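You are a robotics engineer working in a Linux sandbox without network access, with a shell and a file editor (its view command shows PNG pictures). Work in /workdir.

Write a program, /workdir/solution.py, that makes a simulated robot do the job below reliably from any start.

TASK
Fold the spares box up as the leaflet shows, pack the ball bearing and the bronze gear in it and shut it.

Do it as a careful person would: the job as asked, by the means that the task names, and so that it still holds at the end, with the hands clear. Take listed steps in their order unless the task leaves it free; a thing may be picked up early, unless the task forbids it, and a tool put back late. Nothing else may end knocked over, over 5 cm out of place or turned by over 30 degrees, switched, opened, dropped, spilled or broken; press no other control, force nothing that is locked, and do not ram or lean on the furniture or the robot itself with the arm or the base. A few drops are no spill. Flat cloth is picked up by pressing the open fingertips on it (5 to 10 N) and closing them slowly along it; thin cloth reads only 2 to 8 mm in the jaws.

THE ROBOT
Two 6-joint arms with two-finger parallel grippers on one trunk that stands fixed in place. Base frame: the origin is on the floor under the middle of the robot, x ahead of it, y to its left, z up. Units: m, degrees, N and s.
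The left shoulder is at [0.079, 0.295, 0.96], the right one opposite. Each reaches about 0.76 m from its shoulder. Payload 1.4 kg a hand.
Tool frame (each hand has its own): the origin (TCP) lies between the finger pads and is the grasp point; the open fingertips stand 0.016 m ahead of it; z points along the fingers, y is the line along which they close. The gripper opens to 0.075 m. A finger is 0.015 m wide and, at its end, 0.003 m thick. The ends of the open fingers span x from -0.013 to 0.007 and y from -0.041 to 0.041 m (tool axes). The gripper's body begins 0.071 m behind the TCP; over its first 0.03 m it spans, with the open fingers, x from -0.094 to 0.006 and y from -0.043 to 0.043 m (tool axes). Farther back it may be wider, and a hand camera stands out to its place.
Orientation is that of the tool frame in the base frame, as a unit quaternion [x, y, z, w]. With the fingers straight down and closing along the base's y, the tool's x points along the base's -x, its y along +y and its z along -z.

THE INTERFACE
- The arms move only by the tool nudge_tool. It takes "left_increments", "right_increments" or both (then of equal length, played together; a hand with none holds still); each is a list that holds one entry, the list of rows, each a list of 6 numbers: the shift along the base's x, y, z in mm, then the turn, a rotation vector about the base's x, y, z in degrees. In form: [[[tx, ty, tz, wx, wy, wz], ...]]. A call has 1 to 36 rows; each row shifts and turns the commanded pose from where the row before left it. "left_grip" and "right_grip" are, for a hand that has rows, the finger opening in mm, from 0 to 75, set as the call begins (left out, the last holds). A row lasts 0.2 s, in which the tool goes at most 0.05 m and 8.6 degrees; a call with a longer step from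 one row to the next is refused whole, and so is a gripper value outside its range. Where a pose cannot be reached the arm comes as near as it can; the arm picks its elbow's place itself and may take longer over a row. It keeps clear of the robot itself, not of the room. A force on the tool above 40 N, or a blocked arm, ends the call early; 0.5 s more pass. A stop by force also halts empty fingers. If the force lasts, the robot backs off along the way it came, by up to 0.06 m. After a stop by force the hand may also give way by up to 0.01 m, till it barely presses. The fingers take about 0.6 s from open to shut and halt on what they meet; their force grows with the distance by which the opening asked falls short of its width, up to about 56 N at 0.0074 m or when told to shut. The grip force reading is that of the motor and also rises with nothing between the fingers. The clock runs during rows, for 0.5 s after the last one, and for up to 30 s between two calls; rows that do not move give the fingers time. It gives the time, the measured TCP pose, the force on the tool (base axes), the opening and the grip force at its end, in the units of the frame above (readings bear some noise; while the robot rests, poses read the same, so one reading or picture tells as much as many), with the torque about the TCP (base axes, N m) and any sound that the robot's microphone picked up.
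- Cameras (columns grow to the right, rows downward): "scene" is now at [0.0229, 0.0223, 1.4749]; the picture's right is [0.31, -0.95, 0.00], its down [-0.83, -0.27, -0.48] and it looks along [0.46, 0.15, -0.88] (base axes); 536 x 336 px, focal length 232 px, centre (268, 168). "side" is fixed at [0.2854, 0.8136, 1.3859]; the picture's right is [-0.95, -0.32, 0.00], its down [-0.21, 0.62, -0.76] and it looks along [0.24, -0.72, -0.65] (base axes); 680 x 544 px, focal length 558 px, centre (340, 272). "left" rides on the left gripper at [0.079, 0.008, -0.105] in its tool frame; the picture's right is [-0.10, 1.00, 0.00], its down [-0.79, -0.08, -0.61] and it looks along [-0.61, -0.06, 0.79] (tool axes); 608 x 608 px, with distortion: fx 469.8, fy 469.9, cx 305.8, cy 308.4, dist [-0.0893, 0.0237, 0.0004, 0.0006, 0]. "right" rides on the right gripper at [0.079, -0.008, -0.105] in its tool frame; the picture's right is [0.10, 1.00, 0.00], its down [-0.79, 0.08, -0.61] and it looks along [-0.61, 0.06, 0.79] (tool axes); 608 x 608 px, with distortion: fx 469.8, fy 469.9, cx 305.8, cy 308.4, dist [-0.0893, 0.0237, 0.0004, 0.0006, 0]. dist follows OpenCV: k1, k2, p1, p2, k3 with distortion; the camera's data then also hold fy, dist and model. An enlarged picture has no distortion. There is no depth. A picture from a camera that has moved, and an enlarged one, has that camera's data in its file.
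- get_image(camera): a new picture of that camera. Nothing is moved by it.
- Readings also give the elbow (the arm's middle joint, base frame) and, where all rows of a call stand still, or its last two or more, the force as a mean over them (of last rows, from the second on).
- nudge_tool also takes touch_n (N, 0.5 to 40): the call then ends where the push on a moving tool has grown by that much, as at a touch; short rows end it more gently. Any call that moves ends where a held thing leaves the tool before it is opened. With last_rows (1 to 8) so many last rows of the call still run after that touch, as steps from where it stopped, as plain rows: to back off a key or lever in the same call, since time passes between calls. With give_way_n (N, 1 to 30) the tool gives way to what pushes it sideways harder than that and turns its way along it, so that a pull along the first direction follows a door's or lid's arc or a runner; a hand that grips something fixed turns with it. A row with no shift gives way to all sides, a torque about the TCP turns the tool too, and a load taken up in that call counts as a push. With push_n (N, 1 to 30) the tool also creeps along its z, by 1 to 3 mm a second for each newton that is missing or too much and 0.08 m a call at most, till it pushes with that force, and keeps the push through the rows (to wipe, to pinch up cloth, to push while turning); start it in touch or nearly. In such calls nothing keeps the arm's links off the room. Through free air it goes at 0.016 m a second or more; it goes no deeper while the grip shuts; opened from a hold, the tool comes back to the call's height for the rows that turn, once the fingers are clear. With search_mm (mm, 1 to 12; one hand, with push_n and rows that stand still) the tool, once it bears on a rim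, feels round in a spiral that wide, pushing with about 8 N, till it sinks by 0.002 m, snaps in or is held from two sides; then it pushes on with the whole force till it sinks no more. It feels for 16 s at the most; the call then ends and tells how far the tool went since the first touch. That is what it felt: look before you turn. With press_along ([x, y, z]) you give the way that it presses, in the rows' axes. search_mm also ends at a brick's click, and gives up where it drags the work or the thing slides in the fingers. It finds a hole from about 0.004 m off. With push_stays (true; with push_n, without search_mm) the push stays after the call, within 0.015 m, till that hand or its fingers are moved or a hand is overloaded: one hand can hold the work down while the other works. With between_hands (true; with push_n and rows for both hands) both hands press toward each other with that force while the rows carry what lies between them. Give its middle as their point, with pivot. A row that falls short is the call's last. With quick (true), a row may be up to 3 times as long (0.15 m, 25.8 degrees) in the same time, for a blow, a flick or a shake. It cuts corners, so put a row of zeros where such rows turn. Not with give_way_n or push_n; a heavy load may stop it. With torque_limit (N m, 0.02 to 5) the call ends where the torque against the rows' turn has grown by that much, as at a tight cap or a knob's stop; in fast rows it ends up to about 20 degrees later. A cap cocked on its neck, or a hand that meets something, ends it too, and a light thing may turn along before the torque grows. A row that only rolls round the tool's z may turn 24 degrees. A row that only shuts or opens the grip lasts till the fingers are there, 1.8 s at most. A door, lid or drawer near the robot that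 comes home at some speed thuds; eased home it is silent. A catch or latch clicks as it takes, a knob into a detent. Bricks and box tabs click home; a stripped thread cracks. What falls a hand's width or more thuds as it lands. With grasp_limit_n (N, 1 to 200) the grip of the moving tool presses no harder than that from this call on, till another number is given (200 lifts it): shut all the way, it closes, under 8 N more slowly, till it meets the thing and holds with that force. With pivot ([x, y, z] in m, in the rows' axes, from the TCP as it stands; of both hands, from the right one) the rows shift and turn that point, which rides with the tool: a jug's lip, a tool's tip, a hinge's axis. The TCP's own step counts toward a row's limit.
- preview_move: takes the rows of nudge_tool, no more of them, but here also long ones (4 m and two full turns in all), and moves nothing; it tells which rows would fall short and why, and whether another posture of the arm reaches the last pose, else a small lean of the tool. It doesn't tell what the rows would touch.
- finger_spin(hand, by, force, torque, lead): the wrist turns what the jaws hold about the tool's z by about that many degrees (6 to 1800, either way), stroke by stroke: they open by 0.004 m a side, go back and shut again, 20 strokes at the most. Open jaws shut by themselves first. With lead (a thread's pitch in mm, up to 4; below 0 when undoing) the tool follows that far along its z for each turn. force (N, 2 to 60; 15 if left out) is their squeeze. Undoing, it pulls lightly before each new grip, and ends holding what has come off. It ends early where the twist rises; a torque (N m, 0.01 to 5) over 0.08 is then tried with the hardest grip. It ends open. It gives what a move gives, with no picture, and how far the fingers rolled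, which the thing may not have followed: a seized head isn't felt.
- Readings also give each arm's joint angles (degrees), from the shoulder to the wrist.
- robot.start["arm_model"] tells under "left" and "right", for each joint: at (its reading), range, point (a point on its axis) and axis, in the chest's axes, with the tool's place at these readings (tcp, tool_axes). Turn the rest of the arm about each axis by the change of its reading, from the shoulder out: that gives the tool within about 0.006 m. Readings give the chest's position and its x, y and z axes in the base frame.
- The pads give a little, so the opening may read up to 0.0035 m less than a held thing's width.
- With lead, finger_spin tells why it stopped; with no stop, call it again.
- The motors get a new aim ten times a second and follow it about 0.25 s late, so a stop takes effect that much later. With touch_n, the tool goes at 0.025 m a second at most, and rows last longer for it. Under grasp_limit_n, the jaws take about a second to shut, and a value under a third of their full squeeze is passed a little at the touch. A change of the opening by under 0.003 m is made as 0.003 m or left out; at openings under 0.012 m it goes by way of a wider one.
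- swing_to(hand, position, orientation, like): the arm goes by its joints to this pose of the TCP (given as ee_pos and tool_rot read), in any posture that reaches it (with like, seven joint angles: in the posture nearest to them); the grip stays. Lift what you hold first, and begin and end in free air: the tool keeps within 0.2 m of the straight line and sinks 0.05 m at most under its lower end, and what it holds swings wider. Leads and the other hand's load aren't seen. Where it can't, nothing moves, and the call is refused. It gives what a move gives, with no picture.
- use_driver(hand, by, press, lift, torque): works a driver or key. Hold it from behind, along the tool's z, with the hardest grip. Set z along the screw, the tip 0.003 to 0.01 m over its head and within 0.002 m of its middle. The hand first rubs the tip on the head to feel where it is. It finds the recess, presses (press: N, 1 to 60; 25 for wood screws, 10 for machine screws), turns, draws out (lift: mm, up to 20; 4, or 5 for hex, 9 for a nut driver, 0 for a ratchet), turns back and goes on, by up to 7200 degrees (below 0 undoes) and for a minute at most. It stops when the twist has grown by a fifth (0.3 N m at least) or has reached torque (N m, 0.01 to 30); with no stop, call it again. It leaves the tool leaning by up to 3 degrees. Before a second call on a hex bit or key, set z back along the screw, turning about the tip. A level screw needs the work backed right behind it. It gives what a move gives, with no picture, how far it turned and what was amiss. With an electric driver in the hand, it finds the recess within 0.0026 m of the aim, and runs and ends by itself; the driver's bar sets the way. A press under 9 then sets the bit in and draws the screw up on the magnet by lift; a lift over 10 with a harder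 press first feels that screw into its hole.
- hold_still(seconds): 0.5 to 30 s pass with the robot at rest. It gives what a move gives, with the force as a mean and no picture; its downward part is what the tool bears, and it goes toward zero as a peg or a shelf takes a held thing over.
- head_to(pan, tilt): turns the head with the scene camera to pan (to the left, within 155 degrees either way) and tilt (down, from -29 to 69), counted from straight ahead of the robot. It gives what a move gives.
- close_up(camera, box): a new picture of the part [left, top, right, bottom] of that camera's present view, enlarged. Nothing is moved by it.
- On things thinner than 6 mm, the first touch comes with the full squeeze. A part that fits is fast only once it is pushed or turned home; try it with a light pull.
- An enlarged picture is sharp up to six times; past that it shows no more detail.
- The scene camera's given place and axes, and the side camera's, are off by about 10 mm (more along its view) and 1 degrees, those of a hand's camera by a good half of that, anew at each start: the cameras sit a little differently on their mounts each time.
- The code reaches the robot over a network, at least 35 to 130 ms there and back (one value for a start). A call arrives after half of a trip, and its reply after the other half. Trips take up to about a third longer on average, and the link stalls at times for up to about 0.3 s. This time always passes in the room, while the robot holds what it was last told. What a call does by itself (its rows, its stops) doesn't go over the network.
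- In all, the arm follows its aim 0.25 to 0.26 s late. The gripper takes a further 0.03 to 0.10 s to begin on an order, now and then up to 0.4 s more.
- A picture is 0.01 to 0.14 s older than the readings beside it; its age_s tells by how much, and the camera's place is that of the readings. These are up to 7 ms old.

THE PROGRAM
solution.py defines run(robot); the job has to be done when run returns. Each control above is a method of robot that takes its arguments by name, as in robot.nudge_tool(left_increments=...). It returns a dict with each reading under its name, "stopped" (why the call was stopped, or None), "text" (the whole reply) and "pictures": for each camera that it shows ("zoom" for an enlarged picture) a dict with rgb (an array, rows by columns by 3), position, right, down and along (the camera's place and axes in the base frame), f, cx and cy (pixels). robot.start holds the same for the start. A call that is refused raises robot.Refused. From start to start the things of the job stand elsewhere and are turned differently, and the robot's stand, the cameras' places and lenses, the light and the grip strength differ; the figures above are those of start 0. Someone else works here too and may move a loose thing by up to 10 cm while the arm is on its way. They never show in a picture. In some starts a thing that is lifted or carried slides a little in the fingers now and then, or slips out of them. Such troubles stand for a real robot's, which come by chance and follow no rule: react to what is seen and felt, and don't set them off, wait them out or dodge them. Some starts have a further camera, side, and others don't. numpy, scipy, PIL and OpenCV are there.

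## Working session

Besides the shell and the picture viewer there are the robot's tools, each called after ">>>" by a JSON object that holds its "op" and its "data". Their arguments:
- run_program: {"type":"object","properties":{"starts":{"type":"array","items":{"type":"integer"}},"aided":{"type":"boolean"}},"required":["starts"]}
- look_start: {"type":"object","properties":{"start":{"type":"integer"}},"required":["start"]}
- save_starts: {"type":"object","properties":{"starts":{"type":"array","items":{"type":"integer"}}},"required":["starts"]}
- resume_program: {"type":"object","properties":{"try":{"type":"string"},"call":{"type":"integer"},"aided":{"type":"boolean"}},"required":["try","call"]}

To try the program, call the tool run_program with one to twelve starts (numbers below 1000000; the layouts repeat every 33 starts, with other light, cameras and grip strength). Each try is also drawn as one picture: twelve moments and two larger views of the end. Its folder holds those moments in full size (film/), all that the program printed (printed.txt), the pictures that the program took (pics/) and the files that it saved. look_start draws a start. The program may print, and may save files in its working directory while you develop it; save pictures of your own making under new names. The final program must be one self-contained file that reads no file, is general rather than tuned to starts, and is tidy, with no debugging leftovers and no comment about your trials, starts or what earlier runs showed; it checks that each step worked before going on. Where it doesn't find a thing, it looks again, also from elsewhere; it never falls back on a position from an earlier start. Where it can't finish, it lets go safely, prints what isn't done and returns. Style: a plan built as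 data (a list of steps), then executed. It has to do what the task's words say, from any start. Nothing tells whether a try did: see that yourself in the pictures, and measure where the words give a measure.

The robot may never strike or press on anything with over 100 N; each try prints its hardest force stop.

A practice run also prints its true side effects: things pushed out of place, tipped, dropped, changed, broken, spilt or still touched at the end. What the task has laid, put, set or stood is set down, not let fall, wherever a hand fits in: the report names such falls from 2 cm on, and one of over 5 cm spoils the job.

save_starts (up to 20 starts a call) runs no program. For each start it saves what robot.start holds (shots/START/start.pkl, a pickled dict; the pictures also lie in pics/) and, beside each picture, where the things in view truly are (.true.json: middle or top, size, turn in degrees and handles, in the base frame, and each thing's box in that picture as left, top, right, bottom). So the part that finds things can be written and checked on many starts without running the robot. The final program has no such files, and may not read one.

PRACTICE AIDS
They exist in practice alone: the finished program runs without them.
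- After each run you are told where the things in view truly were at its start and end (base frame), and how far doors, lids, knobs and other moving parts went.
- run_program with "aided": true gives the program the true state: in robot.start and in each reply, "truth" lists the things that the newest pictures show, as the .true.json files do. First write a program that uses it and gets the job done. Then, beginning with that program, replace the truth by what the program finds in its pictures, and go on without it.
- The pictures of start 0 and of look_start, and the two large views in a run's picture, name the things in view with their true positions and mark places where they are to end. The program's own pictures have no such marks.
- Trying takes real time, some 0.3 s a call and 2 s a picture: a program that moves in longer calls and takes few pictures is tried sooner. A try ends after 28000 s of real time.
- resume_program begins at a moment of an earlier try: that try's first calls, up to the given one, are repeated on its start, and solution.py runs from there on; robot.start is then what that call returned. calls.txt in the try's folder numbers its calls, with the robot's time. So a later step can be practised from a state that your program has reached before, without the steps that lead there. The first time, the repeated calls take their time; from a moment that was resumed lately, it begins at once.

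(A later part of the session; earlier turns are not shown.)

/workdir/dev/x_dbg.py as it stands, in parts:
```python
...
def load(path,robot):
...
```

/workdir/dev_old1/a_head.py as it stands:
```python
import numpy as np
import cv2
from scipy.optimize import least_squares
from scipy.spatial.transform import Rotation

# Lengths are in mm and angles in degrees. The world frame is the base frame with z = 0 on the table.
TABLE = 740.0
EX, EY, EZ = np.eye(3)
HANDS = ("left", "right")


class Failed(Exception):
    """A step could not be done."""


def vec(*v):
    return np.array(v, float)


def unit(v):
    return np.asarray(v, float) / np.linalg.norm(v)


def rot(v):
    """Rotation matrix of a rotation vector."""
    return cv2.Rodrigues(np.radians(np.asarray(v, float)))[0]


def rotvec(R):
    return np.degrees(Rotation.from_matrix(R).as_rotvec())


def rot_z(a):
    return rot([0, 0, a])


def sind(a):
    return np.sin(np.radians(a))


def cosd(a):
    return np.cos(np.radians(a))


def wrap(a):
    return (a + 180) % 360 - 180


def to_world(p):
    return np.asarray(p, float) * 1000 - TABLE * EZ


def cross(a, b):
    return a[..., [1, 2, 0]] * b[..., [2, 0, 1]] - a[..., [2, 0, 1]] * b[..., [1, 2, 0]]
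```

```bash
cd /workdir; cat dev/f_plan.py dev/g_ops.py dev/x_dbg.py dev/g5.py
```

```text
# ---------------------------------------------------------------- choosing how to hold the hands

# A finger by height over its tip: where its sloping edge lies along the tool's x, and how thick it is.
FIN_HEIGHT, FIN_EDGE, FIN_THICK = np.array([(0, -5.5, 2.5), (16, -20, 6), (26, -30, 8), (36, -40, 12), (56, -62, 21), (71, -95, 27)]).T
FIN_FRONT = 6.5
MOST_LAG = 92                          # a command farther from the tool counts as a blocked arm
PARKED = {"left": (vec(290, 330, 190), down(0, (-20, 0, 0))), "right": (vec(290, -330, 190), down(0, (-20, 0, 0)))}
HOLDS = np.array([down(heading, lean * vec(cosd(way), sind(way), 0)) for heading in range(0, 360, 15)
                  for lean in (0, 12, 24, 36, 48) for way in range(0, 360, 30) if lean or not way])


def finger_points(gap=0):
    """Points along the fingers' edges, from the middle of the fingertips in the tool's axes."""
    h = np.r_[0:30:2, 30:71:5]
    edge, thick = np.interp(h, FIN_HEIGHT, FIN_EDGE), np.interp(h, FIN_HEIGHT, FIN_THICK)
    return np.concatenate([vecs(x, way * (gap / 2 + thick), -h) for x in (FIN_FRONT, edge) for way in (-1, 1)])


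def lowest(R, gap=0):
    """The hand's lowest point, from the middle of the fingertips."""
    points = finger_points(gap) @ inverse(R)
    weight = np.exp(points[..., 2].min(-1, keepdims=True) - points[..., 2]) ** 3
    return (points * weight[..., None]).sum(-2) / weight.sum(-1)[..., None]


def finger_distance(X, gap):
    x, y, h = X[..., 0], np.abs(X[..., 1]) - gap / 2, -X[..., 2]
    return np.max([x - FIN_FRONT, 0.74 * (np.interp(h, FIN_HEIGHT, FIN_EDGE) - x),
                   y - np.interp(h, FIN_HEIGHT, FIN_THICK), -y, -h, h - 71], 0)


def body_distance(X):
    return (np.abs(X - [-45, 0, -98]) - [53, 44, 27]).max(-1)


def distances(a, b):
    a, b = a.astype(np.float32), b.astype(np.float32)
    return np.sqrt(np.maximum(dot(a, a)[..., None] + dot(b, b) - 2 * a @ b.T, 0))


class Ways:
    """Possible paths of one hand, rated: 1 is ample room everywhere, below 0 won't do.

    A path begins and ends in free air. p, R and load run over the paths and their waypoints; gaps and boxes give
    the opening and the box's state at each waypoint; the fingers may touch the panels named in touched."""

    def __init__(self, arm, room, p, R, load, gaps, boxes, touched, merit=1, keep=150):
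        count, length = p.shape[:2]
        R, load = np.broadcast_to(R, (count, length, 3, 3)), np.broadcast_to(load, (count, length, 6))
        gaps, merit = np.broadcast_to(gaps, length), np.broadcast_to(merit, count)
        index = np.flatnonzero(merit > 0)
        index = index[arm.margin(arm.solve(p[index, length // 2], R[index, length // 2], 1)) > 0]
        q = arm.solve(p[index], R[index], 2)
        forced = q + arm.yielding(q, load[index])
        marks = [merit[index], (np.minimum(arm.margin(q), arm.margin(forced)).min(1) - 4) / 14,
                 (MOST_LAG - arm.lag(q, load[index]).max(1)) / 15]
        best = np.argsort(-np.minimum(*marks))[:8 * keep]
        best = best[np.minimum(*marks)[best] > -0.3]
        index, q, forced, marks = index[best], q[best], forced[best], [mark[best] for mark in marks]
        park = arm.solve(*PARKED[arm.side])
        entry = [park + t * (q[:, 0] - park) for t in (0.4, 0.6, 0.8)]
        leaving = [park + t * (q[:, -1] - park) for t in (0.8, 0.6, 0.4)]
        stages = ([(posture, gaps[0], boxes[0], ()) for posture in entry]
                  + [(q[:, k], gaps[k], boxes[k], touched if 0 < k < length - 1 else ()) for k in range(length)]
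                  + [(posture, gaps[-1], boxes[-1], ()) for posture in leaving])
        marks.append(np.min([self.clearance(arm, room, *stage) for stage in stages], 0))
        marks = np.minimum(marks, 1.3)
        score = marks.min(0) + 0.1 * marks.mean(0) - 0.1
        best = np.argsort(-score)[:keep]
        self.side, self.index, self.score, self.marks = arm.side, index[best], score[best], marks.T[best]
        self.p, self.R, self.load = p[self.index], R[self.index], load[self.index]
        self.balls = arm.balls(np.concatenate([q, forced[:, 1:-1], np.stack(entry[1:] + leaving[:2], 1)], 1)[best])

    @staticmethod
    def clearance(arm, room, q, gap, box, touched):
        p, R = arm.true_chain(q)[:2]
        balls = arm.balls(q) + (p - arm.chain(q)[0])[:, None]
        fingers = finger_points(gap)
        marks = [((balls[..., 2] - RADII).min(1) - 6) / 12, (room(balls) - RADII).min(1) / 20,
                 (p[:, 2] + (R[:, 2] @ fingers[fingers[:, 2] < -20].T).min(1) - 4) / 6]
        for names, finger_room in (([n for n in PANELS if n not in touched], 2.5), (touched, -20)):
            points = box.raised_points(names)
            if len(points) and len(p):
                X = (points - p[:, None]).astype(np.float32) @ R.astype(np.float32)
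                marks += [(finger_distance(X, gap).min(1) - finger_room) / 6, (body_distance(X).min(1) - 4) / 10,
                          ((distances(balls[:, 10:], points).min(2) - RADII[10:]).min(1) - 8) / 15]
        return np.min(marks, 0)

    def path(self, i):
        return list(zip(self.p[i], self.R[i], self.load[i]))


def best_pair(holder, worker):
    """The best paths of a hand that holds still and one that works: their rating and their numbers."""
    best = -9, 0, 0
    for i in range(len(holder.score)):
        rest = np.flatnonzero(worker.score > best[0])
        if holder.score[i] <= best[0] or not len(rest):
            break
        length = holder.p.shape[1]
        still = holder.balls[i, [length - 2, 2 * length - 3]].reshape(-1, 3)
        room = distances(worker.balls[rest], still) - np.tile(RADII, 2).astype(np.float32)
        room = ((room.min(3) - RADII).min((1, 2)) - 8) / 20
        score = np.minimum(np.minimum(room, worker.score[rest]), holder.score[i])
        if score.max() > best[0]:
            best = score.max(), i, rest[score.argmax()]
    return best


# ---------------------------------------------------------------- handling the card

def other(side):
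    return HANDS[1 - HANDS.index(side)]


def leaning(R):
    return np.degrees(np.arccos(np.clip(-R[..., 2, 2], -1, 1)))


def airy(p, R, load=NO_LOAD, rise=70):
    """Adds to paths a waypoint in free air at either end."""
    count, length = p.shape[:2]
    R, load = np.broadcast_to(R, (count, length, 3, 3)), np.broadcast_to(load, (count, length, 6))
    away = rise * unit(EZ - R[..., 2])
    return (np.concatenate([(p + away)[:, :1], p, (p + away)[:, -1:]], 1), np.concatenate([R[:, :1], R, R[:, -1:]], 1),
            np.pad(load, ((0, 0), (1, 1), (0, 0))))


def behind(box, name, r, s, R):
    """Where shut fingers touch a panel's outer face, their tips r from its crease and s along it; and the spot touched."""
    origin, axes = box.panel(name)
    length, low, high = extent(name)
    X = finger_points() @ inverse(R) @ axes + vecs(r, s, 0)[..., None, :]
    height = np.where((X[..., 0] <= length) & (X[..., 1] >= low) & (X[..., 1] <= high), X[..., 2], -99)
    weight = np.exp(height - height.max(-1, keepdims=True))
    spot = (X * weight[..., None]).sum(-2) / weight.sum(-1)[..., None] * [1, 1, 0]
    return origin + vecs(r, s, -height.max(-1) - CARD / 2) @ axes.T, spot


def pinching(pivot, axes, R, roll, gap, force, share=1.0, lift=0):
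    """Waypoints of open jaws whose inner finger presses on the pivot, while the outer one is rolled up round it."""
    R = rot(-roll * axes[:, 1]) @ R
    across = R[..., 1] * np.sign(R[..., 1] @ axes[:, 0])[..., None] * gap / 2
    corner = R[..., 0] * np.where(R[..., 2, :1] > 0, FIN_EDGE[0], FIN_FRONT)
    p = pivot + across + (2.5 * sind(max(roll, 0)) - corner[..., 2:]) * EZ
    return p, R, push(-force * EZ, corner + across * (1 - 2 * share)) + push(lift * EZ, across) - push(lift * EZ, -across)


class Hands:
    def __init__(self, rig, box):
        self.rig, self.box = rig, box
        self.back_x = 640

    def room(self, points):
        return np.minimum(self.back_x - points[..., 0], 999)

    def ways(self, side, *path, **options):
        return Ways(self.rig.arms[side], self.room, *path, **options)

    def park(self, *sides):
        self.rig.travel({side: self.rig.arms[side].solve(*PARKED[side]) for side in sides or HANDS})

    def enter(self, side, way, gap):
        self.rig.travel({side: self.rig.arms[side].solve(*way[:2])}, {side: gap})

    def holds(self, side, spots, boxes, force=15):
        """Ways to press shut fingers on one of these spots."""
        R = np.tile(HOLDS, (len(spots), 1, 1))
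        corner = lowest(R)
        p = np.repeat(spots, len(HOLDS), 0) - corner
        lean = leaning(R)
        path = airy(np.stack([p] * len(boxes), 1), R[:, None], push(-force * EZ, corner)[:, None])
        return self.ways(side, *path, 0, boxes[:1] + boxes + boxes[-1:], (), merit=1.2 - lean / 80)

    def press(self, side, path):
        p, R, load = path[1]
        self.enter(side, path[0], 0)
        self.rig.go(side, (p + 5 * EZ, R), within=2)
        self.rig.go(side, (p, R), (p, R, load), speed=14)

    def lift(self, side, path):
        p, R = self.rig.arms[side].pose()
        self.rig.go(side, (p, path[-1][1]), (p + 8 * EZ, path[-1][1]), path[-1])
        self.park(side)

    def sweeps(self, side, name, angles, tips, rest, moment, touched=()):
        """Ways to push a panel through these angles with shut fingers, their tips at one of these places (r, s) on it."""
        R = np.tile(HOLDS, (len(tips), 1, 1))
        r, s = np.repeat(tips, len(HOLDS), 0).T
        boxes = [self.box.folded({name: angle}) for angle in angles]
        p, load, merit = [], [], []
        for box in boxes:
            origin, axes = box.panel(name)
            tip, spot = behind(box, name, r, s, R)
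            p.append(tip)
            load.append(push(axes[:, 2] * moment / np.maximum(spot[:, :1], 20), origin + spot @ axes.T - tip))
            merit += [(spot[:, 0] / r - 0.7) / 0.25, (tip[:, 2] + lowest(R)[:, 2] + 1) / 3]
        axes = boxes[0].panel(name)[1]
        merit.append((0.9 - np.abs(R[:, :, 2] @ axes[:, 2])) / 0.3)
        slack = self.box.folded({name: rest})
        free = behind(self.box.folded({name: rest - 8}), name, r, s, R)[0]
        middle = behind(self.box.folded({name: (rest + angles[-1]) / 2}), name, r, s, R)[0]
        start = p[0] + 14 * axes[:, 0] * [1, 1, 0] - 5 * axes[:, 2] * [1, 1, 0]
        path = airy(np.stack([start] + p + [middle, free], 1), R[:, None], np.stack([0 * load[0]] * 2 + load[1:] + [0 * load[0]] * 2, 1))
        boxes = boxes[:1] * 2 + boxes + [slack] * 3
        return self.ways(side, *path, 0, boxes, (name, *touched), merit=np.min(merit, 0))

    def pair(self, holds, works):
        choices = []
        for side in HANDS:
            worker = works(side)
            if len(worker.score):
                holder = holds(other(side))
                score, i, k = best_pair(holder, worker)
                if len(holder.score):
                    choices.append((score, side, holder.path(i), worker.path(k), holder.marks[i], worker.marks[k]))
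        return max(choices, key=lambda choice: choice[0], default=(-9,))

    def pinch(self, name, length, places, crease=None, touched=(), most=42):
        """One stroke of the jaws: one finger holds the card down inside the crease, the other lifts the panel by its edge."""
        rig, rest, inside = self.rig, self.box.angles[name], 70 - length
        origin, axes = self.box.crease(crease or name)
        flat = rest < 7
        s, heading, lean = [a.ravel() for a in np.meshgrid(places, (90, -90), np.arange(-24, 25, 6))]
        level = axes @ rot(vecs(lean, 0, 0)) @ rot_z(heading) @ down(0)
        pivots = origin + vecs(-inside, s, CARD / 2) @ axes.T
        choices = []
        for side in HANDS:
            for top in [top for top in (18, 26, 34, 42) if top <= most]:
                path = [pinching(pivots, axes, level, *stage) for stage in ((0, 75, 16), (11, 68, 16), (top, 58, 11))]
                boxes = [self.box.folded({name: rest + 1.5 * roll}) for roll in (0, 0, 11, top, 0)]
                ways = self.ways(side, *airy(*[np.stack(part, 1) for part in zip(*path)]), (75, 75, 68, 58, 70), boxes,
                                 (name, *touched), merit=1.2 - np.abs(lean) / 60 - np.abs(s) / 200, keep=1)
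                if len(ways.score):
                    choices.append((min(ways.score[0], 0.4) + ways.score[0] / 3 + top / 120, ways.score[0], side, top, ways.index[0], ways.path(0)))
        _, score, side, top, i, path = max(choices, key=lambda choice: choice[0])
        log('pinch', name, side, 'score %.2f top %d lean %d s %d' % (score, top, lean[i], s[i]))
        arm, pivot, level = rig.arms[side], pivots[i], level[i]

        def at(roll, gap, share=1.0, lift=0, force=21, rise=0):
            p, R, load = pinching(pivot, axes, level, roll, gap, 10, share, lift)
            force = min(force, 10 * MOST_LAG / arm.lag(arm.solve(p, R), load))
            return pinching(pivot + rise * EZ, axes, level, roll, gap, force, share, lift)

        def follow_pivot():
            p, R = arm.pose()
            finger = p - R[:, 1] * np.sign(R[:, 1] @ axes[:, 0]) * arm.gap / 2
            return pivot + axes[:, 0] * ((finger - pivot) @ axes[:, 0])

        def st(tag):
            p, R = arm.pose(); y = R[:, 1] * np.sign(R[:, 1] @ axes[:, 0])
            a, b = [axes.T @ (p + k * y * arm.gap / 2 - origin) + [0, 0, 1.5] for k in (-1, 1)]
            trace.append('%s A%.0f,%.1f B%.0f,%.1f F%.0f/%.0f' % (tag, a[0], a[2], b[0], b[2], arm.force[2], -arm.goal[2][2]))
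        trace = []
        roll, share = (-2.3, 0.65) if flat else (0, 1)
        self.enter(side, path[0], 75)
        rig.go(side, at(roll, 75, force=0, rise=5), within=1.5)
        rig.go(side, at(roll, 75, force=0), at(roll, 75, share, force=18), speed=12); st('land')
        width = inside + length * cosd(rest)
        rig.grip(side, width - 7, 5, grasp_limit_n=6); st('touch')
        for roll, squeeze, lift in ((2, 7, 2), (11, 11, 4), ((11 + top) / 2, 8, 4), (top, 6.5, 3)):
            pivot = follow_pivot()
            rig.go(side, at(roll, arm.gap - roll / 12, 1, lift), grip=max(arm.gap - 12, 10), speed=25, grasp_limit_n=squeeze); st(roll)
        while arm.gap < 58:
            pivot = follow_pivot()
            rig.go(side, at(roll, arm.gap + 14), grip=arm.gap + 14, grasp_limit_n=200)
        rig.go(side, at(roll / 2, 75), grip=75, grasp_limit_n=200); st('open')
        rig.go(side, at(roll / 2, 75, force=0), at(roll / 2, 75, force=0, rise=10), (path[-1][0], at(roll / 2, 75)[1]))
        self.park(side)
        log('   ', '|'.join(trace))

    def sweep(self, name, top, tips, spots, moment, touched=(), need=0.3):
        rig, rest = self.rig, self.box.angles[name]
        angles = np.linspace(rest, top, 2 + int((top - rest) / 24))
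        choice = self.pair(lambda side: self.holds(side, spots, [self.box]),
                           lambda side: self.sweeps(side, name, angles, tips, max(rest, 0.57 * top), moment, touched))
        if choice[0] < need:
            log('no sweep', name, '%.2f' % choice[0])
            return False
        _, side, hold, work = choice[:4]
        log('sweep', name, side, '%.2f' % choice[0], desc(hold), '|', desc(work))
        arm = rig.arms[side]
        self.press(other(side), hold)
        self.enter(side, work[0], 0)
        rig.go(side, work[1], within=1.5)
        rig.go(side, work[2], speed=40)
        o, C = self.box.crease(name); trace = []
        for angle, way in zip(angles[1:], work[3:-3]):
            rig.follow(side, [way])
            rig.robot.get_image(camera=side) if self.spy else 0
            trace.append('%.0f:%.0f e%s' % (angle, rig.robot.T['spares box ' + name]['now'], np.round(C.T @ (arm.pose()[0] - way[0])).astype(int)))
        rig.follow(side, [way])
        if self.spy: self.spy('top')
        log('   ', ' '.join(trace), tipforce(arm))
        arm.trim = np.zeros(6)
        rig.go(side, *work[-3:], speed=80)
        self.park(side)
        self.lift(other(side), hold)
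        return True


import pickle, copy, os
np.set_printoptions(precision=1, suppress=True, linewidth=200)
LOG=open('log.txt','w')
def log(*a): print(*a,file=LOG,flush=True)
LOC={'spares box':(0,0),'spares box lid':(0,193.2),'spares box inner wall':(0,-150.8),'spares box front wall':(0,-99.1),'spares box back wall':(0,99.2),'spares box lid flap':(0,282.5),'spares box left side':(-99.2,0),'spares box right side':(99.2,0),'spares box wall top':(0,-125.1),'spares box left back ear':(-99,98.7),'spares box right back ear':(99,98.7),'spares box left front ear':(-99,-101.7),'spares box right front ear':(99,-101.7),'spares box left lid wing':(-89,196.2),'spares box right lid wing':(89,196.2)}
def truth_flat(truth):
    T={t['name']:t for t in truth}
    A=np.array([complex(*LOC[k]) for k in LOC if k in T]); B=np.array([complex(*T[k]['centre'][:2]) for k in LOC if k in T])*1000
    yaw=np.angle(((B-B.mean())*np.conj(A-A.mean())).sum()); c=B.mean()-A.mean()*np.exp(1j*yaw)
    return vec(c.real,c.imag,0),np.degrees(yaw)
SHORT={'right side':'RS','left side':'LS','right back ear':'RBE','left back ear':'LBE','right front ear':'RFE','left front ear':'LFE','front wall':'FW','wall top':'TOP','inner wall':'IW','back wall':'BW','lid':'LID','lid flap':'FLAP','right lid wing':'RW','left lid wing':'LW'}
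class Spy:
    """wraps robot: counts calls, keeps truth"""
    def __init__(s,robot,n=0): s.r=robot; s.start=robot.start; s.n=n; s.T={}; s.take(robot.start)
    def take(s,r):
        s.fresh=set()
        for t in r.get('truth') or []: s.T[t['name']]=t; s.fresh.add(t['name'])
        if 'clock' in r: s.clock=r['clock']
        for l in r['text'].split('\n'):
            if any(w in l.lower() for w in('sound','heard','click','thud','microph')): log('   ##',l)
    def __getattr__(s,name):
        def f(**kw):
            r=getattr(s.r,name)(**kw); s.n+=1; s.take(r)
            if r.get('stopped'): log('   ## STOPPED',r['stopped'])
            return r
        return f
    def state(s):
        o=[]
        b=s.T.get('spares box')
        if b: o.append('box %s %s%s%s'%(to_world(b['centre']).round().astype(int).tolist(),b['yaw'],' tilt %s'%b['tilt'] if b['tilt'] else '','' if 'spares box' in s.fresh else '?'))
        for k,v in SHORT.items():
            t=s.T.get('spares box '+k)
            if t and abs(t['now'])>0.5: o.append('%s %.0f%s'%(v,t['now'],'' if 'spares box '+k in s.fresh else '?'))
        return ' '.join(o)
def say(rig,tag,*sides,frame=None):
    o=[]
    for h in sides:
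        a=rig.arms[h]; p,R=a.pose(); e=p-a.goal[0] if a.goal else p*0
        if frame is not None: p=frame[1].T@(p-frame[0]); e=frame[1].T@e
        o.append('%s p%s e%s F%s g%.1f'%(h[0].upper(),p,e,a.force,a.gap))
    log('%3d %5.1f'%(rig.robot.n,rig.robot.clock),tag,*o,rig.robot.state())
def shot(rig,name,P=None,half=150,cam='side'):
    if P is None: p=rig.robot.get_image(camera=cam)['pictures'][cam]
    else:
        v=rig.side if cam=='side' else rig.scene
        u,w=v.project(P); H,W=v.rgb.shape[:2]; hw=half*v.f[0]/((P-v.p)@v.R[:,2]); hh=hw*H/W
        u=np.clip(u,hw,W-hw); w=np.clip(w,hh,H-hh)
        p=rig.robot.close_up(camera=cam,box=[int(u-hw),int(w-hh),int(u+hw),int(w+hh)])['pictures']['zoom']
    cv2.imwrite(name+'.png',np.asarray(p['rgb'])[:,:,::-1]); return p
def save(obj,rig,name):
    r=rig.robot; rig.robot=None
    def strip(o): return o
    import io
    class P(pickle.Pickler):
        def reducer_override(s,o):
            if type(o).__name__ in CLASSES and not isinstance(o,type): return (list,(),None,iter(['@',type(o).__name__,o.__dict__]))
            return NotImplemented
    with open(name+'.pkl','wb') as f: P(f).dump((obj,r.n,r.T))
    rig.robot=r; log('== saved',name,'at call',r.n)
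CLASSES=('Arm','View','Rig','Box','Job')
def load(path,robot):
    obj,n,T=pickle.load(open(path,'rb')); memo={}
    def fix(o):
        if isinstance(o,list) and len(o)==3 and isinstance(o[0],str) and o[0]=='@':
            if id(o) not in memo:
                c=globals()[o[1]]; x=c.__new__(c); memo[id(o)]=x; x.__dict__.update(fix(o[2]))
            return memo[id(o)]
        if isinstance(o,dict): return {k:fix(v) for k,v in o.items()}
        if isinstance(o,list): return [fix(v) for v in o]
        if isinstance(o,tuple): return tuple(fix(v) for v in o)
        return o
    spy=Spy(robot,n); spy.T={**T,**spy.T}
    return fix(obj),spy
def truth_box(spy,old=None):
    """Box from the newest truth"""
    T=spy.T; ang={k:T['spares box '+k]['now'] for k in PANELS if 'spares box '+k in T}
    b=Box((0,0),0,ang); A=[];B=[]
    for k in PANELS:
        n='spares box'+('' if k=='base' else ' '+k)
        if n in spy.fresh:
            x,y=LOC[n]; p=b.at(k,x,y,1.5); A.append(complex(*p[:2])); B.append(complex(*T[n]['centre'][:2])*1000)
    A=np.array(A);B=np.array(B)
    if len(A)<4: return old
    yaw=np.angle(((B-B.mean())*np.conj(A-A.mean())).sum()); c=B.mean()-A.mean()*np.exp(1j*yaw)
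    return Box((c.real,c.imag),np.degrees(yaw),ang)
class Lab:
    def __init__(s,robot,path):
        s.rig,s.robot=load('/workdir/runs/'+path+'.pkl',robot); s.rig.robot=s.robot; s.k=0
        for a in s.rig.arms.values():
            if a.goal and len(a.goal[2])==3: a.goal=(*a.goal[:2],push(a.goal[2]))
            if not hasattr(a,'trim'): a.trim=np.zeros(6)
            if a.tips_seen: a.tips_seen[0].rgb=a.tips_seen[0].smooth=None
        s.box=getattr(s.rig,'box',None) or Box(s.rig.c,s.rig.yaw)
    def B(s,*p): return s.box.at('base',*p)
    def D(s,*p): return rot_z(s.box.yaw)@vec(*p)
    def look(s,tag,*h,cam='side',at=(0,0,30),half=190,update=False):
        if cam in('side','scene'): shot(s.rig,'h%02d'%s.k,s.B(*at),half,cam)
        else: cv2.imwrite('h%02d.png'%s.k,np.asarray(s.robot.get_image(camera=cam)['pictures'][cam]['rgb'])[:,:,::-1])
        say(s.rig,'h%02d '%s.k+tag,*h,frame=(s.box.centre,rot_z(s.box.yaw))); s.k+=1
        if update: s.box=truth_box(s.robot,s.box)
    def save(s,name): s.rig.box=s.box; save(s.rig,s.rig,name)
    def resync(s,n):
        """use an older pickle at a later call: put the commands at known places"""
        s.robot.n=n; r=s.robot.hold_still(seconds=0.5); s.rig.note(r)
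        for h,a in s.rig.arms.items():
            p=np.array(r[h+'_ee_pos'])+[0,0,0.005]; r2=s.robot.swing_to(hand=h,position=p.tolist(),orientation=list(r[h+'_tool_rot'])); s.rig.note(r2)
            R=Rotation.from_quat(r[h+'_tool_rot']).as_matrix()
            a.command=a.invert(a.chain,to_world(p)+R@TIP,R)[0]; a.wanted=a.q.copy(); a.offset=a.command-a.q; a.goal=None
        s.robot.get_image(camera='side'); s.box=truth_box(s.robot,s.box)
def tipforce(arm):
    """force at the tips from joint deflection, assuming a point contact"""
    p,R,axes,points=arm.chain(arm.q); J=cross(axes,p-points); w=1/(STIFFNESS*arm.friction(arm.q))
    return np.linalg.lstsq(J*w[:,None],(arm.command-arm.q-arm.sag)*STIFFNESS*w,rcond=None)[0]
def desc(path):
    p,R=path[len(path)//2][:2]; z=-R[:,2]
    return 'hd%4.0f lean%3.0f az%4.0f'%(np.degrees(np.arctan2(-R[1,0],-R[0,0])),leaning(R),np.degrees(np.arctan2(z[1],z[0])))
def lab(robot,path):
    L=Lab(robot,path); H=Hands(L.rig,L.box); H.spy=lambda tag: L.look(tag)
    def see(tag):
        L.robot.get_image(camera='scene'); L.box=H.box=truth_box(L.robot,L.box); log(L.robot.n,'%.0f'%L.robot.clock,tag,L.robot.state())
    return L,H,see
DEBUG=0
def run(robot):
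    L,H,see=lab(robot,'017_start6/drag')
    try:
        p,R=L.rig.arms['left'].pose(); H.park(); see('start')
        for name,sg in(('right side',-1),('left side',1)):
            for k in range(6):
                rest=H.box.angles[name]
                if rest>80: break
                spots=[H.box.at('base',sg*x,y,3) for x,y in((45,0),(15,0),(45,25),(45,-25))]
                if rest<18 or not H.sweep(name,152,[(37,0),(37,20),(37,-20)],spots,220): H.pinch(name,45,(0,25,-25))
                see(name)
        L.save('sides')
    except Failed as e: log('FAILED',e); L.look('f')
```

View /workdir/start0/pics/000_side.png

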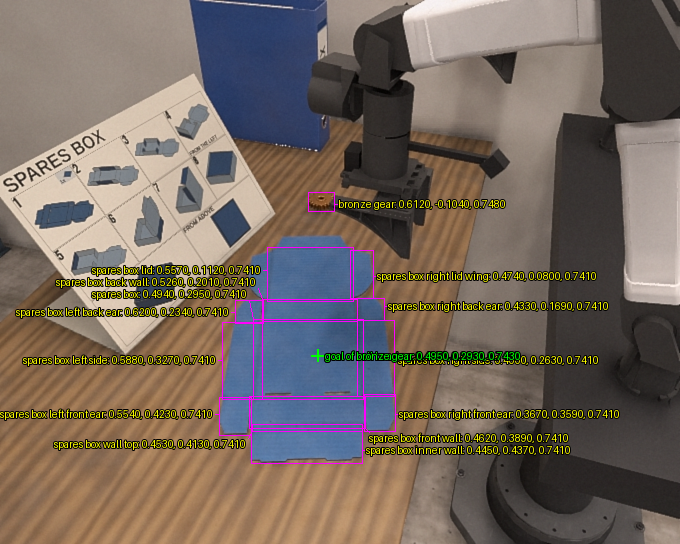

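```bash
cd /workdir; cat dev/c_view.py dev/e4.py dev/g4.py; cat off.py L M mk.sh; ls runs | tail -5
```

```text
# ---------------------------------------------------------------- pictures

class View:
    """A picture with its camera: place p and axes R (right, down, along) in the world."""

    def __init__(self, picture):
        self.rgb = np.asarray(picture["rgb"])
        self.p = to_world(picture["position"])
        self.R = Rotation.from_matrix(np.c_[picture["right"], picture["down"], picture["along"]]).as_matrix()
        self.f = vec(picture["f"], picture.get("fy") or picture["f"])
        self.centre = vec(picture["cx"], picture["cy"])
        self.dist = np.array(picture["dist"] if picture.get("dist") is not None else [0] * 5, float)
        self.smooth = cv2.GaussianBlur(self.rgb.astype(np.float32), (0, 0), 0.7)

    def pixels(self, X):
        """Pixels of points in the camera's frame."""
        depth = np.maximum(X[..., 2], 1)
        x, y = X[..., 0] / depth, X[..., 1] / depth
        k1, k2, p1, p2, _ = self.dist
        r = np.minimum(x * x + y * y, 1.5)
        g = 1 + k1 * r + k2 * r * r
        x, y = x * g + 2 * p1 * x * y + p2 * (r + 2 * x * x), y * g + p1 * (r + 2 * y * y) + 2 * p2 * x * y
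        return np.stack([x, y], -1) * self.f + self.centre

    def project(self, P):
        return self.pixels((P - self.p) @ self.R)

    def sample(self, uv, image=None):
        """Colours at these pixels; NaN outside the picture."""
        uv = np.clip(uv - 0.5, -50, 5000).astype(np.float32)
        return cv2.remap(self.smooth if image is None else image, uv[..., 0], uv[..., 1], cv2.INTER_LINEAR,
                         borderMode=cv2.BORDER_CONSTANT, borderValue=(np.nan,) * 4)


def blueness(rgb):
    return (rgb[..., 2] - rgb[..., 0]) / (rgb.sum(-1) + 30)


# Outline of the flat blank's right half in the box's frame: x to the right side, y toward the lid.
CARD = 3.0
OUTLINE = [[(0, -170.2), (24, -170.2)], [(27, -173.2), (57, -173.2)], [(61, -170.2), (70.6, -170.2), (73.5, -122.5)],
           [(79.9, -90), (79.9, -130.8), (109.5, -130.8), (119.3, -111), (119.3, -74)], [(121.3, -73), (121.3, 73)],
           [(119.3, 74), (119.3, 104.9), (109.3, 124.9), (79.9, 124.9)],
           [(72, 127.6), (81.1, 130.1), (90.1, 137.8), (99.2, 150.4), (108.4, 168), (108.4, 242.7), (72, 256.2)],
           [(66, 264.5), (55.1, 299), (0, 299)]]


def outline_points(step=3.0):
    """Points on the top face's outline, and the direction of the outline at each."""
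    points, ways = [], []
    for line in OUTLINE:
        for a, b in zip(np.array(line[:-1]), np.array(line[1:])):
            length, way = np.linalg.norm(b - a), unit(b - a)
            for t in np.linspace(2, length - 2, max(2, int(length / step))):
                x, y = a + t * way
                points += [(x, y, CARD), (-x, y, CARD)]
                ways += [(way[0], way[1], 0), (way[0], -way[1], 0)]
    return np.array(points), np.array(ways)


def find_edges(view, X, ways, reach):
    """Card-to-table edges near the outline points X (camera frame): pixels, normals, which were found."""
    uv = view.pixels(X)
    along = view.pixels(X + ways) - uv
    normal = np.c_[-along[:, 1], along[:, 0]] / (np.linalg.norm(along, axis=1)[:, None] + 1e-9)
    steps = np.arange(-reach - 6, reach + 6.1, 0.5)
    rgb = view.sample(uv[:, None] + steps[None, :, None] * normal[:, None])
    blue, tint = rgb[..., 2] - rgb[..., 0], blueness(rgb)
    plausible = (tint[:, 6:-18] > 0.08) & (np.minimum(tint[:, 18:-6], tint[:, 24:]) < -0.04)
    drop = np.where(plausible, np.nan_to_num(blue[:, 10:-14] - blue[:, 14:-10]), 0)
    best = np.argmax(drop * (1 - 0.3 * np.abs(steps[12:-12]) / reach), 1)
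    rows = np.arange(len(best))
    found = (drop[rows, best] > 10) & (X[:, 2] > 30) & (best > 0) & (best < drop.shape[1] - 1)
    shift = steps[12:-12][best]
    if reach <= 4:
        level = np.nan_to_num(blue - 0.5 * blue[rows, best + 5][:, None])
        away = np.where((level[:, :-1] > 0) & (level[:, 1:] <= 0), np.abs(steps[:-1] - shift[:, None]), 99)
        k = away.argmin(1)
        found &= away[rows, k] < 3
        shift = steps[k] + 0.5 * level[rows, k] / (level[rows, k] - level[rows, k + 1] + 1e-9)
    return uv + shift[:, None] * normal, normal, found


def locate_camera(view, points, ways, about, reaches=(40, 30, 20, 12, 8, 4, 3, 3)):
    """Move the view's camera till the outline (world frame) lies on the edges. Gives the fit's covariance or None."""
    for reach in reaches:
        target, normal, found = find_edges(view, (points - view.p) @ view.R, ways @ view.R, reach)
        if found.sum() < 40:
            return None
        target, normal = target[found], normal[found]
        sigma = max(reach / 5, 0.5)
        for _ in range(4):
            X = (points[found] - view.p) @ view.R
            uv = view.pixels(X)
            miss = ((target - uv) * normal).sum(1)
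            slope = np.stack([((view.pixels(X + 0.01 * e) - uv) * normal).sum(1) * 100 for e in np.eye(3)], 1)
            J = -np.c_[slope, np.radians(cross(X - about, slope))]
            weight = 1 / (sigma ** 2 + miss ** 2)
            H = J.T @ (J * weight[:, None]) + np.diag([1 / 10 ** 2] * 3 + [1 / 3 ** 2] * 3) * (10 if reach > 10 else 1)
            step = np.linalg.solve(H, J.T @ (weight * miss))
            pivot = view.p + view.R @ (about + step[:3])
            view.R = view.R @ rot(step[3:])
            view.p = pivot - view.R @ about
    close = np.abs(miss) < 1.2
    return np.linalg.inv(H) if close.sum() >= 60 and close.mean() > 0.7 else None


def find_fingertips(views, expected):
    """The two fingertips' ends in pictures of one hand camera: what stays dark while the background changes."""
    bright = np.max([v.smooth.max(2) for v in views], 0)
    tips = []
    for u, v in expected.astype(int):
        patch = cv2.resize(bright[v - 50:v + 70, u - 55:u + 55], None, fx=4, fy=4, interpolation=cv2.INTER_LINEAR)
        finger, ground = np.percentile(patch[-120:], 12), np.percentile(patch[:80], 30)
        count, labels, stats, _ = cv2.connectedComponentsWithStats((patch < (finger + ground) / 2).astype(np.uint8))
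        if count < 2:
            return None
        blob = labels == 1 + np.argmax(stats[1:, cv2.CC_STAT_AREA])
        top = np.flatnonzero(blob.sum(1) >= 6)[0]
        columns = np.flatnonzero(blob[min(top + 16, len(blob) - 1)])
        if top == 0 or not 25 < len(columns) < 70:
            return None
        tips.append((u - 55 + (columns.mean() + 0.5) / 4, v - 50 + top / 4))
    return np.array(tips)


def run(robot):
    robot=Spy(robot); rig=Rig(robot); rig.side=View(robot.start['pictures']['side'])
    c,yaw=truth_flat(robot.start['truth']); Rb=rot_z(yaw); P,W=outline_points(); P=c+P@Rb.T; W=W@Rb.T
    rig.c,rig.yaw=c,yaw
    home={'left':vec(300,380,170),'right':vec(280,-340,170)}
    rig.move({h:[(home[h],down(0))] for h in HANDS}); rig.settle(*HANDS,within=3)
    for h in HANDS:
        a=rig.arms[h]; views=[]; s=-1 if h=='left' else 1
        for dx,dy,z,hd,lean in [(0,0,110,20,(-10,-10,0)),(-20,40,70,60,(-10,-15,0)),(10,-70,80,-10,(-15,0,0)),(-60,0,60,90,(0,-15,0)),(30,0,60,90,(-20,-20,0)),(-40,-30,60,-30,(0,0,0)),(-40,0,50,30,(0,-10,0))]:
            n0=robot.n
            rig.go(h,(vec(c[0]+dx,c[1]+dy*s,z),down(hd*s,vec(lean[0],lean[1]*s,0)))); e0=a.pose()[0]-a.goal[0]
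            rig.settle(h); e1=a.pose()[0]-a.goal[0]
            v=rig.hand_view(h); p0=v.p+v.R@(a.mount()[1].T@-a.mount()[0]); views.append(v); ok=rig.sight(h,v,P,W)
            log(h,robot.n-n0-1,e0,e1,ok,'surprise',v.p+v.R@(a.mount()[1].T@-a.mount()[0])-p0)
            if len(views)==3: log('tips',rig.sight_fingertips(h,views))
            a.calibrate(); a.goal=None
        log(np.array2string(a.error,precision=2)); log(a.sag*10)
        rig.go(h,(home[h],down(0)),within=3)
    save(rig,rig,'cal')
def clamp(box,wall,th,sgn,lean,r=10,s=0):
    o,C=box.crease(wall); W=C@rot([0,-th,0])
    return o+W@vec(r,s,0),hand_axes(-W[:,0]*cosd(lean)-W[:,1]*sind(lean),sgn*W[:,1])
def run(robot):
    L=Lab(robot,'027_start6/a'); rig=L.rig; robot=L.robot; h='right'; arm=rig.arms[h]
    wall='left side'
    try:
        rig.go('left',(vec(330,380,150),down(0)))
        o,C=L.box.crease(wall)
        def pose(th,r=12,f=0,m=0): return (*clamp(L.box,wall,th,1,25,r),np.r_[-f*EZ,-m*1000*C[:,1]])
        def st(tag=''):
            p,R=arm.pose(); a=C.T@(p-o); z=C.T@-R[:,2]
            robot.get_image(camera='side'); th=robot.T['spares box '+wall]['now']
            log(robot.n,'%.1f'%robot.clock,tag,a,'hand %.1f th %.1f'%(np.degrees(np.arctan2(z[2],z[0])),th),'F',C.T@arm.force,'T',(C.T@rig.reply[h+'_ft_torque']*100),'g%.1f'%arm.gap,robot.state())
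        rig.go(h,pose(66,100),pose(66,60),grip=30,within=2); rig.go(h,pose(66),within=1.5); L.look('around',h)
        rig.grip(h,0,grasp_limit_n=200); st('clamped')
        for top,wait in ((100,0),(100,10),(120,0),(120,10),(133,0),(133,20)):
            rest=robot.T['spares box '+wall]['now']
            for th in np.linspace(rest,top,4)[1:]:
                rig.go(h,pose(th,f=6,m=(th-rest)*0.008),speed=40); st('to %d'%th)
            if wait: robot.hold_still(seconds=wait); st('held')
            if top>=120 and not wait: L.look('top',h)
            rig.go(h,pose((top+rest)/2,f=3),pose(rest+8),speed=60); rig.grip(h,30); st('rest after %d %d'%(top,wait))
            rig.go(h,pose(robot.T['spares box '+wall]['now'])); rig.grip(h,0)
        rig.grip(h,30); robot.hold_still(seconds=30); st('later'); L.look('end',h,update=True); L.save('a')
    except Failed as e: log('FAILED',e); L.look('f',h)
"""offline: load a saved rig for IK checks"""
import sys,os
os.chdir('/tmp')
src=''.join(open('/workdir/'+f).read() for f in open('/workdir/env.sh').read().split('"')[1].split())
exec(src)
class Dummy:
    start={'text':''}
def rig_of(path):
    return load('/workdir/runs/'+path+'.pkl',Dummy())[0]
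def desc(path):
    p,R,_=path[len(path)//2]; z=-R[:,2]
    return 'hd%4.0f lean%3.0f az%4.0f'%(np.degrees(np.arctan2(-R[1,0],-R[0,0])),np.degrees(np.arccos(z[2])),np.degrees(np.arctan2(z[1],z[0])))
#!/bin/bash
d=$(ls -d /workdir/runs/* | tail -${2:-1} | head -1); echo $d; cat $d/log.txt | tail -${1:-60} | cut -c1-260
#!/bin/bash
# M cols scale idx... : montage of hNN pictures of the latest run
d=$(ls -d /workdir/runs/* | tail -1); c=$1; s=$2; shift 2; python3 /workdir/mont.py /tmp/m.png $c $s $(for i in "$@"; do printf "$d/h%02d.png " $i; done)
#!/bin/bash
cd /workdir; cat "$@" > solution.py; python3 -m py_compile solution.py
031_start6
032_start6
033_start6
034_start6
035_start6
```

```bash
cd /workdir; ./L 60; ls runs/035_start6 | head -30
```

```text
/workdir/runs/035_start6
64 107 start box [409, 123, 1] -19.0
pinch right side left score 1.22 top 42 lean 0 s 0
    land A-26,1.1 B48,-2.2 F22/18|touch A-24,0.9 B46,-2.1 F22/18|2 A-23,1.7 B46,4.2 F18/21|11 A-22,2.0 B36,12.8 F18/21|26.5 A-23,3.5 B18,22.6 F13/17|42 A-23,5.1 B2,27.4 F12/12|open A-23,2.4 B47,28.0 F19/18
78 143 right side box [413, 123, 1] -19.0 RS 1?
pinch right side left score 1.22 top 42 lean 0 s 0
    land A-26,1.1 B48,-2.2 F23/18|touch A-23,0.9 B46,-2.1 F21/18|2 A-23,1.4 B46,4.0 F18/21|11 A-21,2.1 B42,14.3 F17/21|26.5 A-23,3.2 B24,25.7 F13/17|42 A-26,5.4 B5,32.5 F9/12|open A-27,2.2 B43,28.2 F19/18
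92 178 right side box [413, 125, 1] -18.0 RS 9?
pinch right side left score 1.22 top 42 lean 0 s 0
    land A-29,1.1 B46,0.1 F20/18|touch A-22,1.0 B41,0.4 F22/18|2 A-21,1.4 B41,4.3 F18/21|11 A-15,2.3 B35,12.7 F16/21|26.5 A-13,3.6 B24,22.1 F11/16|42 A-15,4.9 B16,32.5 F13/12|open A-14,2.1 B55,28.4 F18/17
106 210 right side box [403, 130, 1] -18.0 RS 19
no sweep right side -9.00
pinch right side left score 1.22 top 42 lean 0 s 0
    land A-27,1.4 B48,1.1 F23/18|touch A-26,1.2 B41,0.1 F22/18|2 A-25,1.7 B40,4.7 F17/21|11 A-19,2.6 B35,14.0 F15/21|26.5 A-15,3.5 B23,22.7 F12/17|42 A-19,5.4 B11,32.2 F17/12|open A-19,2.2 B51,28.2 F20/18
120 246 right side box [389, 137, 1] -17.0 RS 25
no sweep right side -9.00
pinch right side left score 1.22 top 42 lean 0 s 0
    land A-28,1.5 B47,0.9 F22/18|touch A-24,1.5 B38,0.5 F21/18|2 A-24,2.2 B37,4.5 F17/21|11 A-18,2.6 B31,12.8 F16/21|26.5 A-16,3.8 B19,21.1 F11/17|42 A-16,6.2 B11,30.7 F15/12|open A-17,2.6 B53,28.7 F20/18
136 282 right side box [379, 143, 1] -17.0 RS 33
sweep right side left 0.30 hd 108 lean 24 az-120 | hd  75 lean 12 az -90
155 310.4 h00 top box [378, 143, 1] -17.0 RS 135 RBE -2 RFE -2
    57:69 e[-10   0   0] 81:94 e[-12   0  -7] 104:98 e[ 1  0 -1] 128:109 e[9 0 2] 152:134 e[8 0 5] [-2.2  0.4 -6.8]
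160 326 right side box [379, 144, 1] -17.0 RS 74 RBE -1 RFE -1?
pinch left side right score 0.66 top 42 lean -24 s 25
    land A-24,1.5 B50,-1.3 F23/18|touch A-22,1.5 B48,-1.1 F23/18|2 A-22,2.6 B47,3.7 F21/18|11 A-21,2.8 B37,14.1 F20/19|26.5 A-22,3.0 B20,23.4 F22/20|42 A-24,2.9 B2,25.6 F20/18|open A-23,3.4 B47,29.5 F17/20
174 359 left side box [376, 145, 1] -17.0 RS 74 RBE -1 RFE -1?
pinch left side right score 0.66 top 42 lean -24 s 25
    land A-26,2.0 B49,-3.2 F23/18|touch A-25,2.1 B48,-3.1 F22/18|2 A-22,2.6 B38,4.2 F20/18|11 A-20,2.9 B26,11.4 F20/19|26.5 A-22,2.9 B10,18.9 F20/20|42 A-24,2.7 B-5,19.5 F20/18|open A-23,3.4 B47,29.4 F17/20
189 394 left side box [372, 146, 1] -17.0 RS 74 RBE -1 RFE -1?
pinch left side right score 0.67 top 42 lean -24 s 25
    land A-28,2.4 B47,-3.9 F20/18|touch A-25,2.2 B44,-3.9 F20/18|2 A-23,2.3 B46,3.9 F21/18|11 A-22,2.8 B43,14.3 F20/19|26.5 A-18,3.0 B32,28.2 F21/20|42 A-8,2.2 B23,31.0 F19/19|open A-6,3.4 B63,29.2 F17/20
203 427 left side box [376, 145, 1] -17.0 RS 73 LS 24 RBE -1 RFE -1?
sweep left side right 0.94 hd  75 lean  0 az-180 | hd  86 lean 48 az-150
FAILED a move was stopped: right hand out of reach, approached as far as the arm can: row 17 (row 17: the arm would meet the robot's body; short by 0.021 m and 2.0 degrees)
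209 442.7 h01 f box [376, 145, 1] -17.0 RS 73 LS 24 RBE -1 RFE -1
calls.txt
film
film.png
h00.png
h01.png
log.txt
pics
printed.txt
solution.py
```

```bash
cd /workdir; cat top.py; python3 - <<'E'
import json,glob
for s in range(20):
    T={}
    for f in glob.glob(f'shots/{s}/pics/*.true.json')+glob.glob(f'shots/{s}/*.true.json'):
        for t in json.load(open(f))['things']: T[t['name']]=t
    if s==0: print([k for k in T if not k.startswith('spares box ')]); print(T['bronze gear'])
    print(s,' | '.join('%s %s %s'%(k[:12],[round(x*1000) for x in t['centre'][:2]],t.get('yaw')) for k,t in T.items() if not k.startswith('spares box ')))
E
```

```text
import sys,pickle,json
exec(open('dev/a_head.py').read()); exec(open('dev/c_view.py').read())
tiles=[]
for s in range(20):
    st=pickle.load(open(f'shots/{s}/start.pkl','rb')); v=View(st['pictures']['scene'])
    xs=np.arange(850,100,-3.);ys=np.arange(750,-550,-3.)
    P=np.stack(np.broadcast_arrays(xs[:,None],ys[None,:],0.),-1)
    im=np.nan_to_num(v.sample(v.project(P))).astype(np.uint8)[:,:,::-1].copy()
    for x in(300,400,500,600,700): cv2.line(im,(0,int((850-x)/3)),(12,int((850-x)/3)),(0,255,255),1); cv2.line(im,(244,int((850-x)/3)),(256,int((850-x)/3)),(0,255,255),1)
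    for y in(300,-300): cv2.circle(im,(int((750-y)/3),int((850-60)/3)),int(520/3),(0,0,255),1)
    cv2.putText(im,str(s),(15,18),0,0.6,(0,255,255),2); tiles.append(im)
cv2.imwrite('/tmp/m.png',np.vstack([np.hstack(tiles[i:i+4]) for i in range(0,20,4)]))
['spares box', 'ball bearing', 'bronze gear']
{'name': 'bronze gear', 'centre': [0.612, -0.104, 0.748], 'size': [0.054, 0.054, 0.016], 'yaw': 145.0, 'tilt': 0, 'foot_top_z': [0.74, 0.756], 'box': [-5, 394, 54, 438]}
0 spares box [494, 295] -161.0 | ball bearing [482, -180] 113.0 | bronze gear [612, -104] 145.0
1 spares box [375, 263] 155.0 | ball bearing [359, -282] -145.0 | bronze gear [365, -162] 118.0
2 spares box [451, 113] 157.0 | ball bearing [448, -307] -127.0 | bronze gear [318, -186] -140.0 | priming bung [280, 605] -90.0 | black thumb  [345, 635] -90.0 | pump vane [490, 652] 0.0
3 spares box [451, 109] -8.0 | ball bearing [644, -148] 109.0 | bronze gear [438, -258] 37.0 | priming bung [380, 705] -90.0 | black thumb  [445, 735] -90.0 | pump vane [515, 710] 0.0
4 spares box [429, 250] 142.0 | ball bearing [321, -257] -164.0 | bronze gear [328, -125] -97.0
5 spares box [458, 323] 24.0 | ball bearing [619, -11] -121.0 | bronze gear [511, -240] 47.0
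6 spares box [448, 44] -16.0 | ball bearing [580, -178] -97.0 | bronze gear [361, -182] 30.0
7 spares box [427, 245] -160.0 | ball bearing [343, -77] -131.0 | bronze gear [440, -114] 142.0
8 spares box [382, 182] 175.0 | ball bearing [273, -281] -89.0 | bronze gear [398, -205] -110.0 | black thumb  [345, 635] -90.0 | pump vane [490, 652] 0.0 | priming bung [280, 605] -90.0
9 spares box [549, 197] 155.0 | ball bearing [542, -206] -13.0 | bronze gear [522, -433] 104.0 | priming bung [480, 505] -90.0 | black thumb  [545, 535] -90.0 | pump cover [530, 650] -90.0 | pump vane [615, 552] 0.0
10 spares box [458, 123] 146.0 | ball bearing [378, -184] 82.0 | bronze gear [503, -277] 118.0
11 spares box [534, 116] 24.0 | ball bearing [437, -147] -98.0 | bronze gear [529, -314] -31.0 | priming bung [380, 555] -90.0 | black thumb  [445, 585] -90.0 | pump vane [590, 518] 0.0 | pump cover [430, 700] -90.0
12 spares box [425, -10] -168.0 | ball bearing [323, -324] 27.0 | bronze gear [415, -341] -15.0 | priming bung [330, 555] -90.0 | black thumb  [395, 585] -90.0 | pump vane [465, 602] 0.0
13 spares box [456, 54] -165.0 | ball bearing [338, -226] -66.0 | bronze gear [542, -250] -48.0 | black thumb  [395, 635] -90.0 | priming bung [330, 605] -90.0 | pump vane [540, 652] 0.0 | pump cover [380, 750] -90.0
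14 spares box [395, 166] 9.0 | ball bearing [361, -149] -81.0 | bronze gear [524, 26] -66.0
15 spares box [374, 132] 33.0 | ball bearing [530, -260] -32.0 | bronze gear [526, -113] -61.0
16 spares box [382, 90] -13.0 | ball bearing [323, -349] -17.0 | bronze gear [363, -254] 116.0 | black thumb  [345, 535] -90.0 | priming bung [280, 505] -90.0 | pump vane [490, 510] 0.0
17 spares box [422, 168] 152.0 | ball bearing [294, -239] 132.0 | bronze gear [396, -197] 35.0
18 spares box [500, 192] 144.0 | ball bearing [533, -286] -53.0 | bronze gear [555, -136] -84.0 | priming bung [380, 655] -90.0 | black thumb  [445, 685] -90.0 | pump vane [590, 618] 0.0 | pump cover [430, 800] -90.0
19 spares box [454, 298] 12.0 | ball bearing [543, 30] 1.0 | bronze gear [404, -36] -169.0
```

```bash
cd /workdir; python3 top.py
```

```text
(no output)
```

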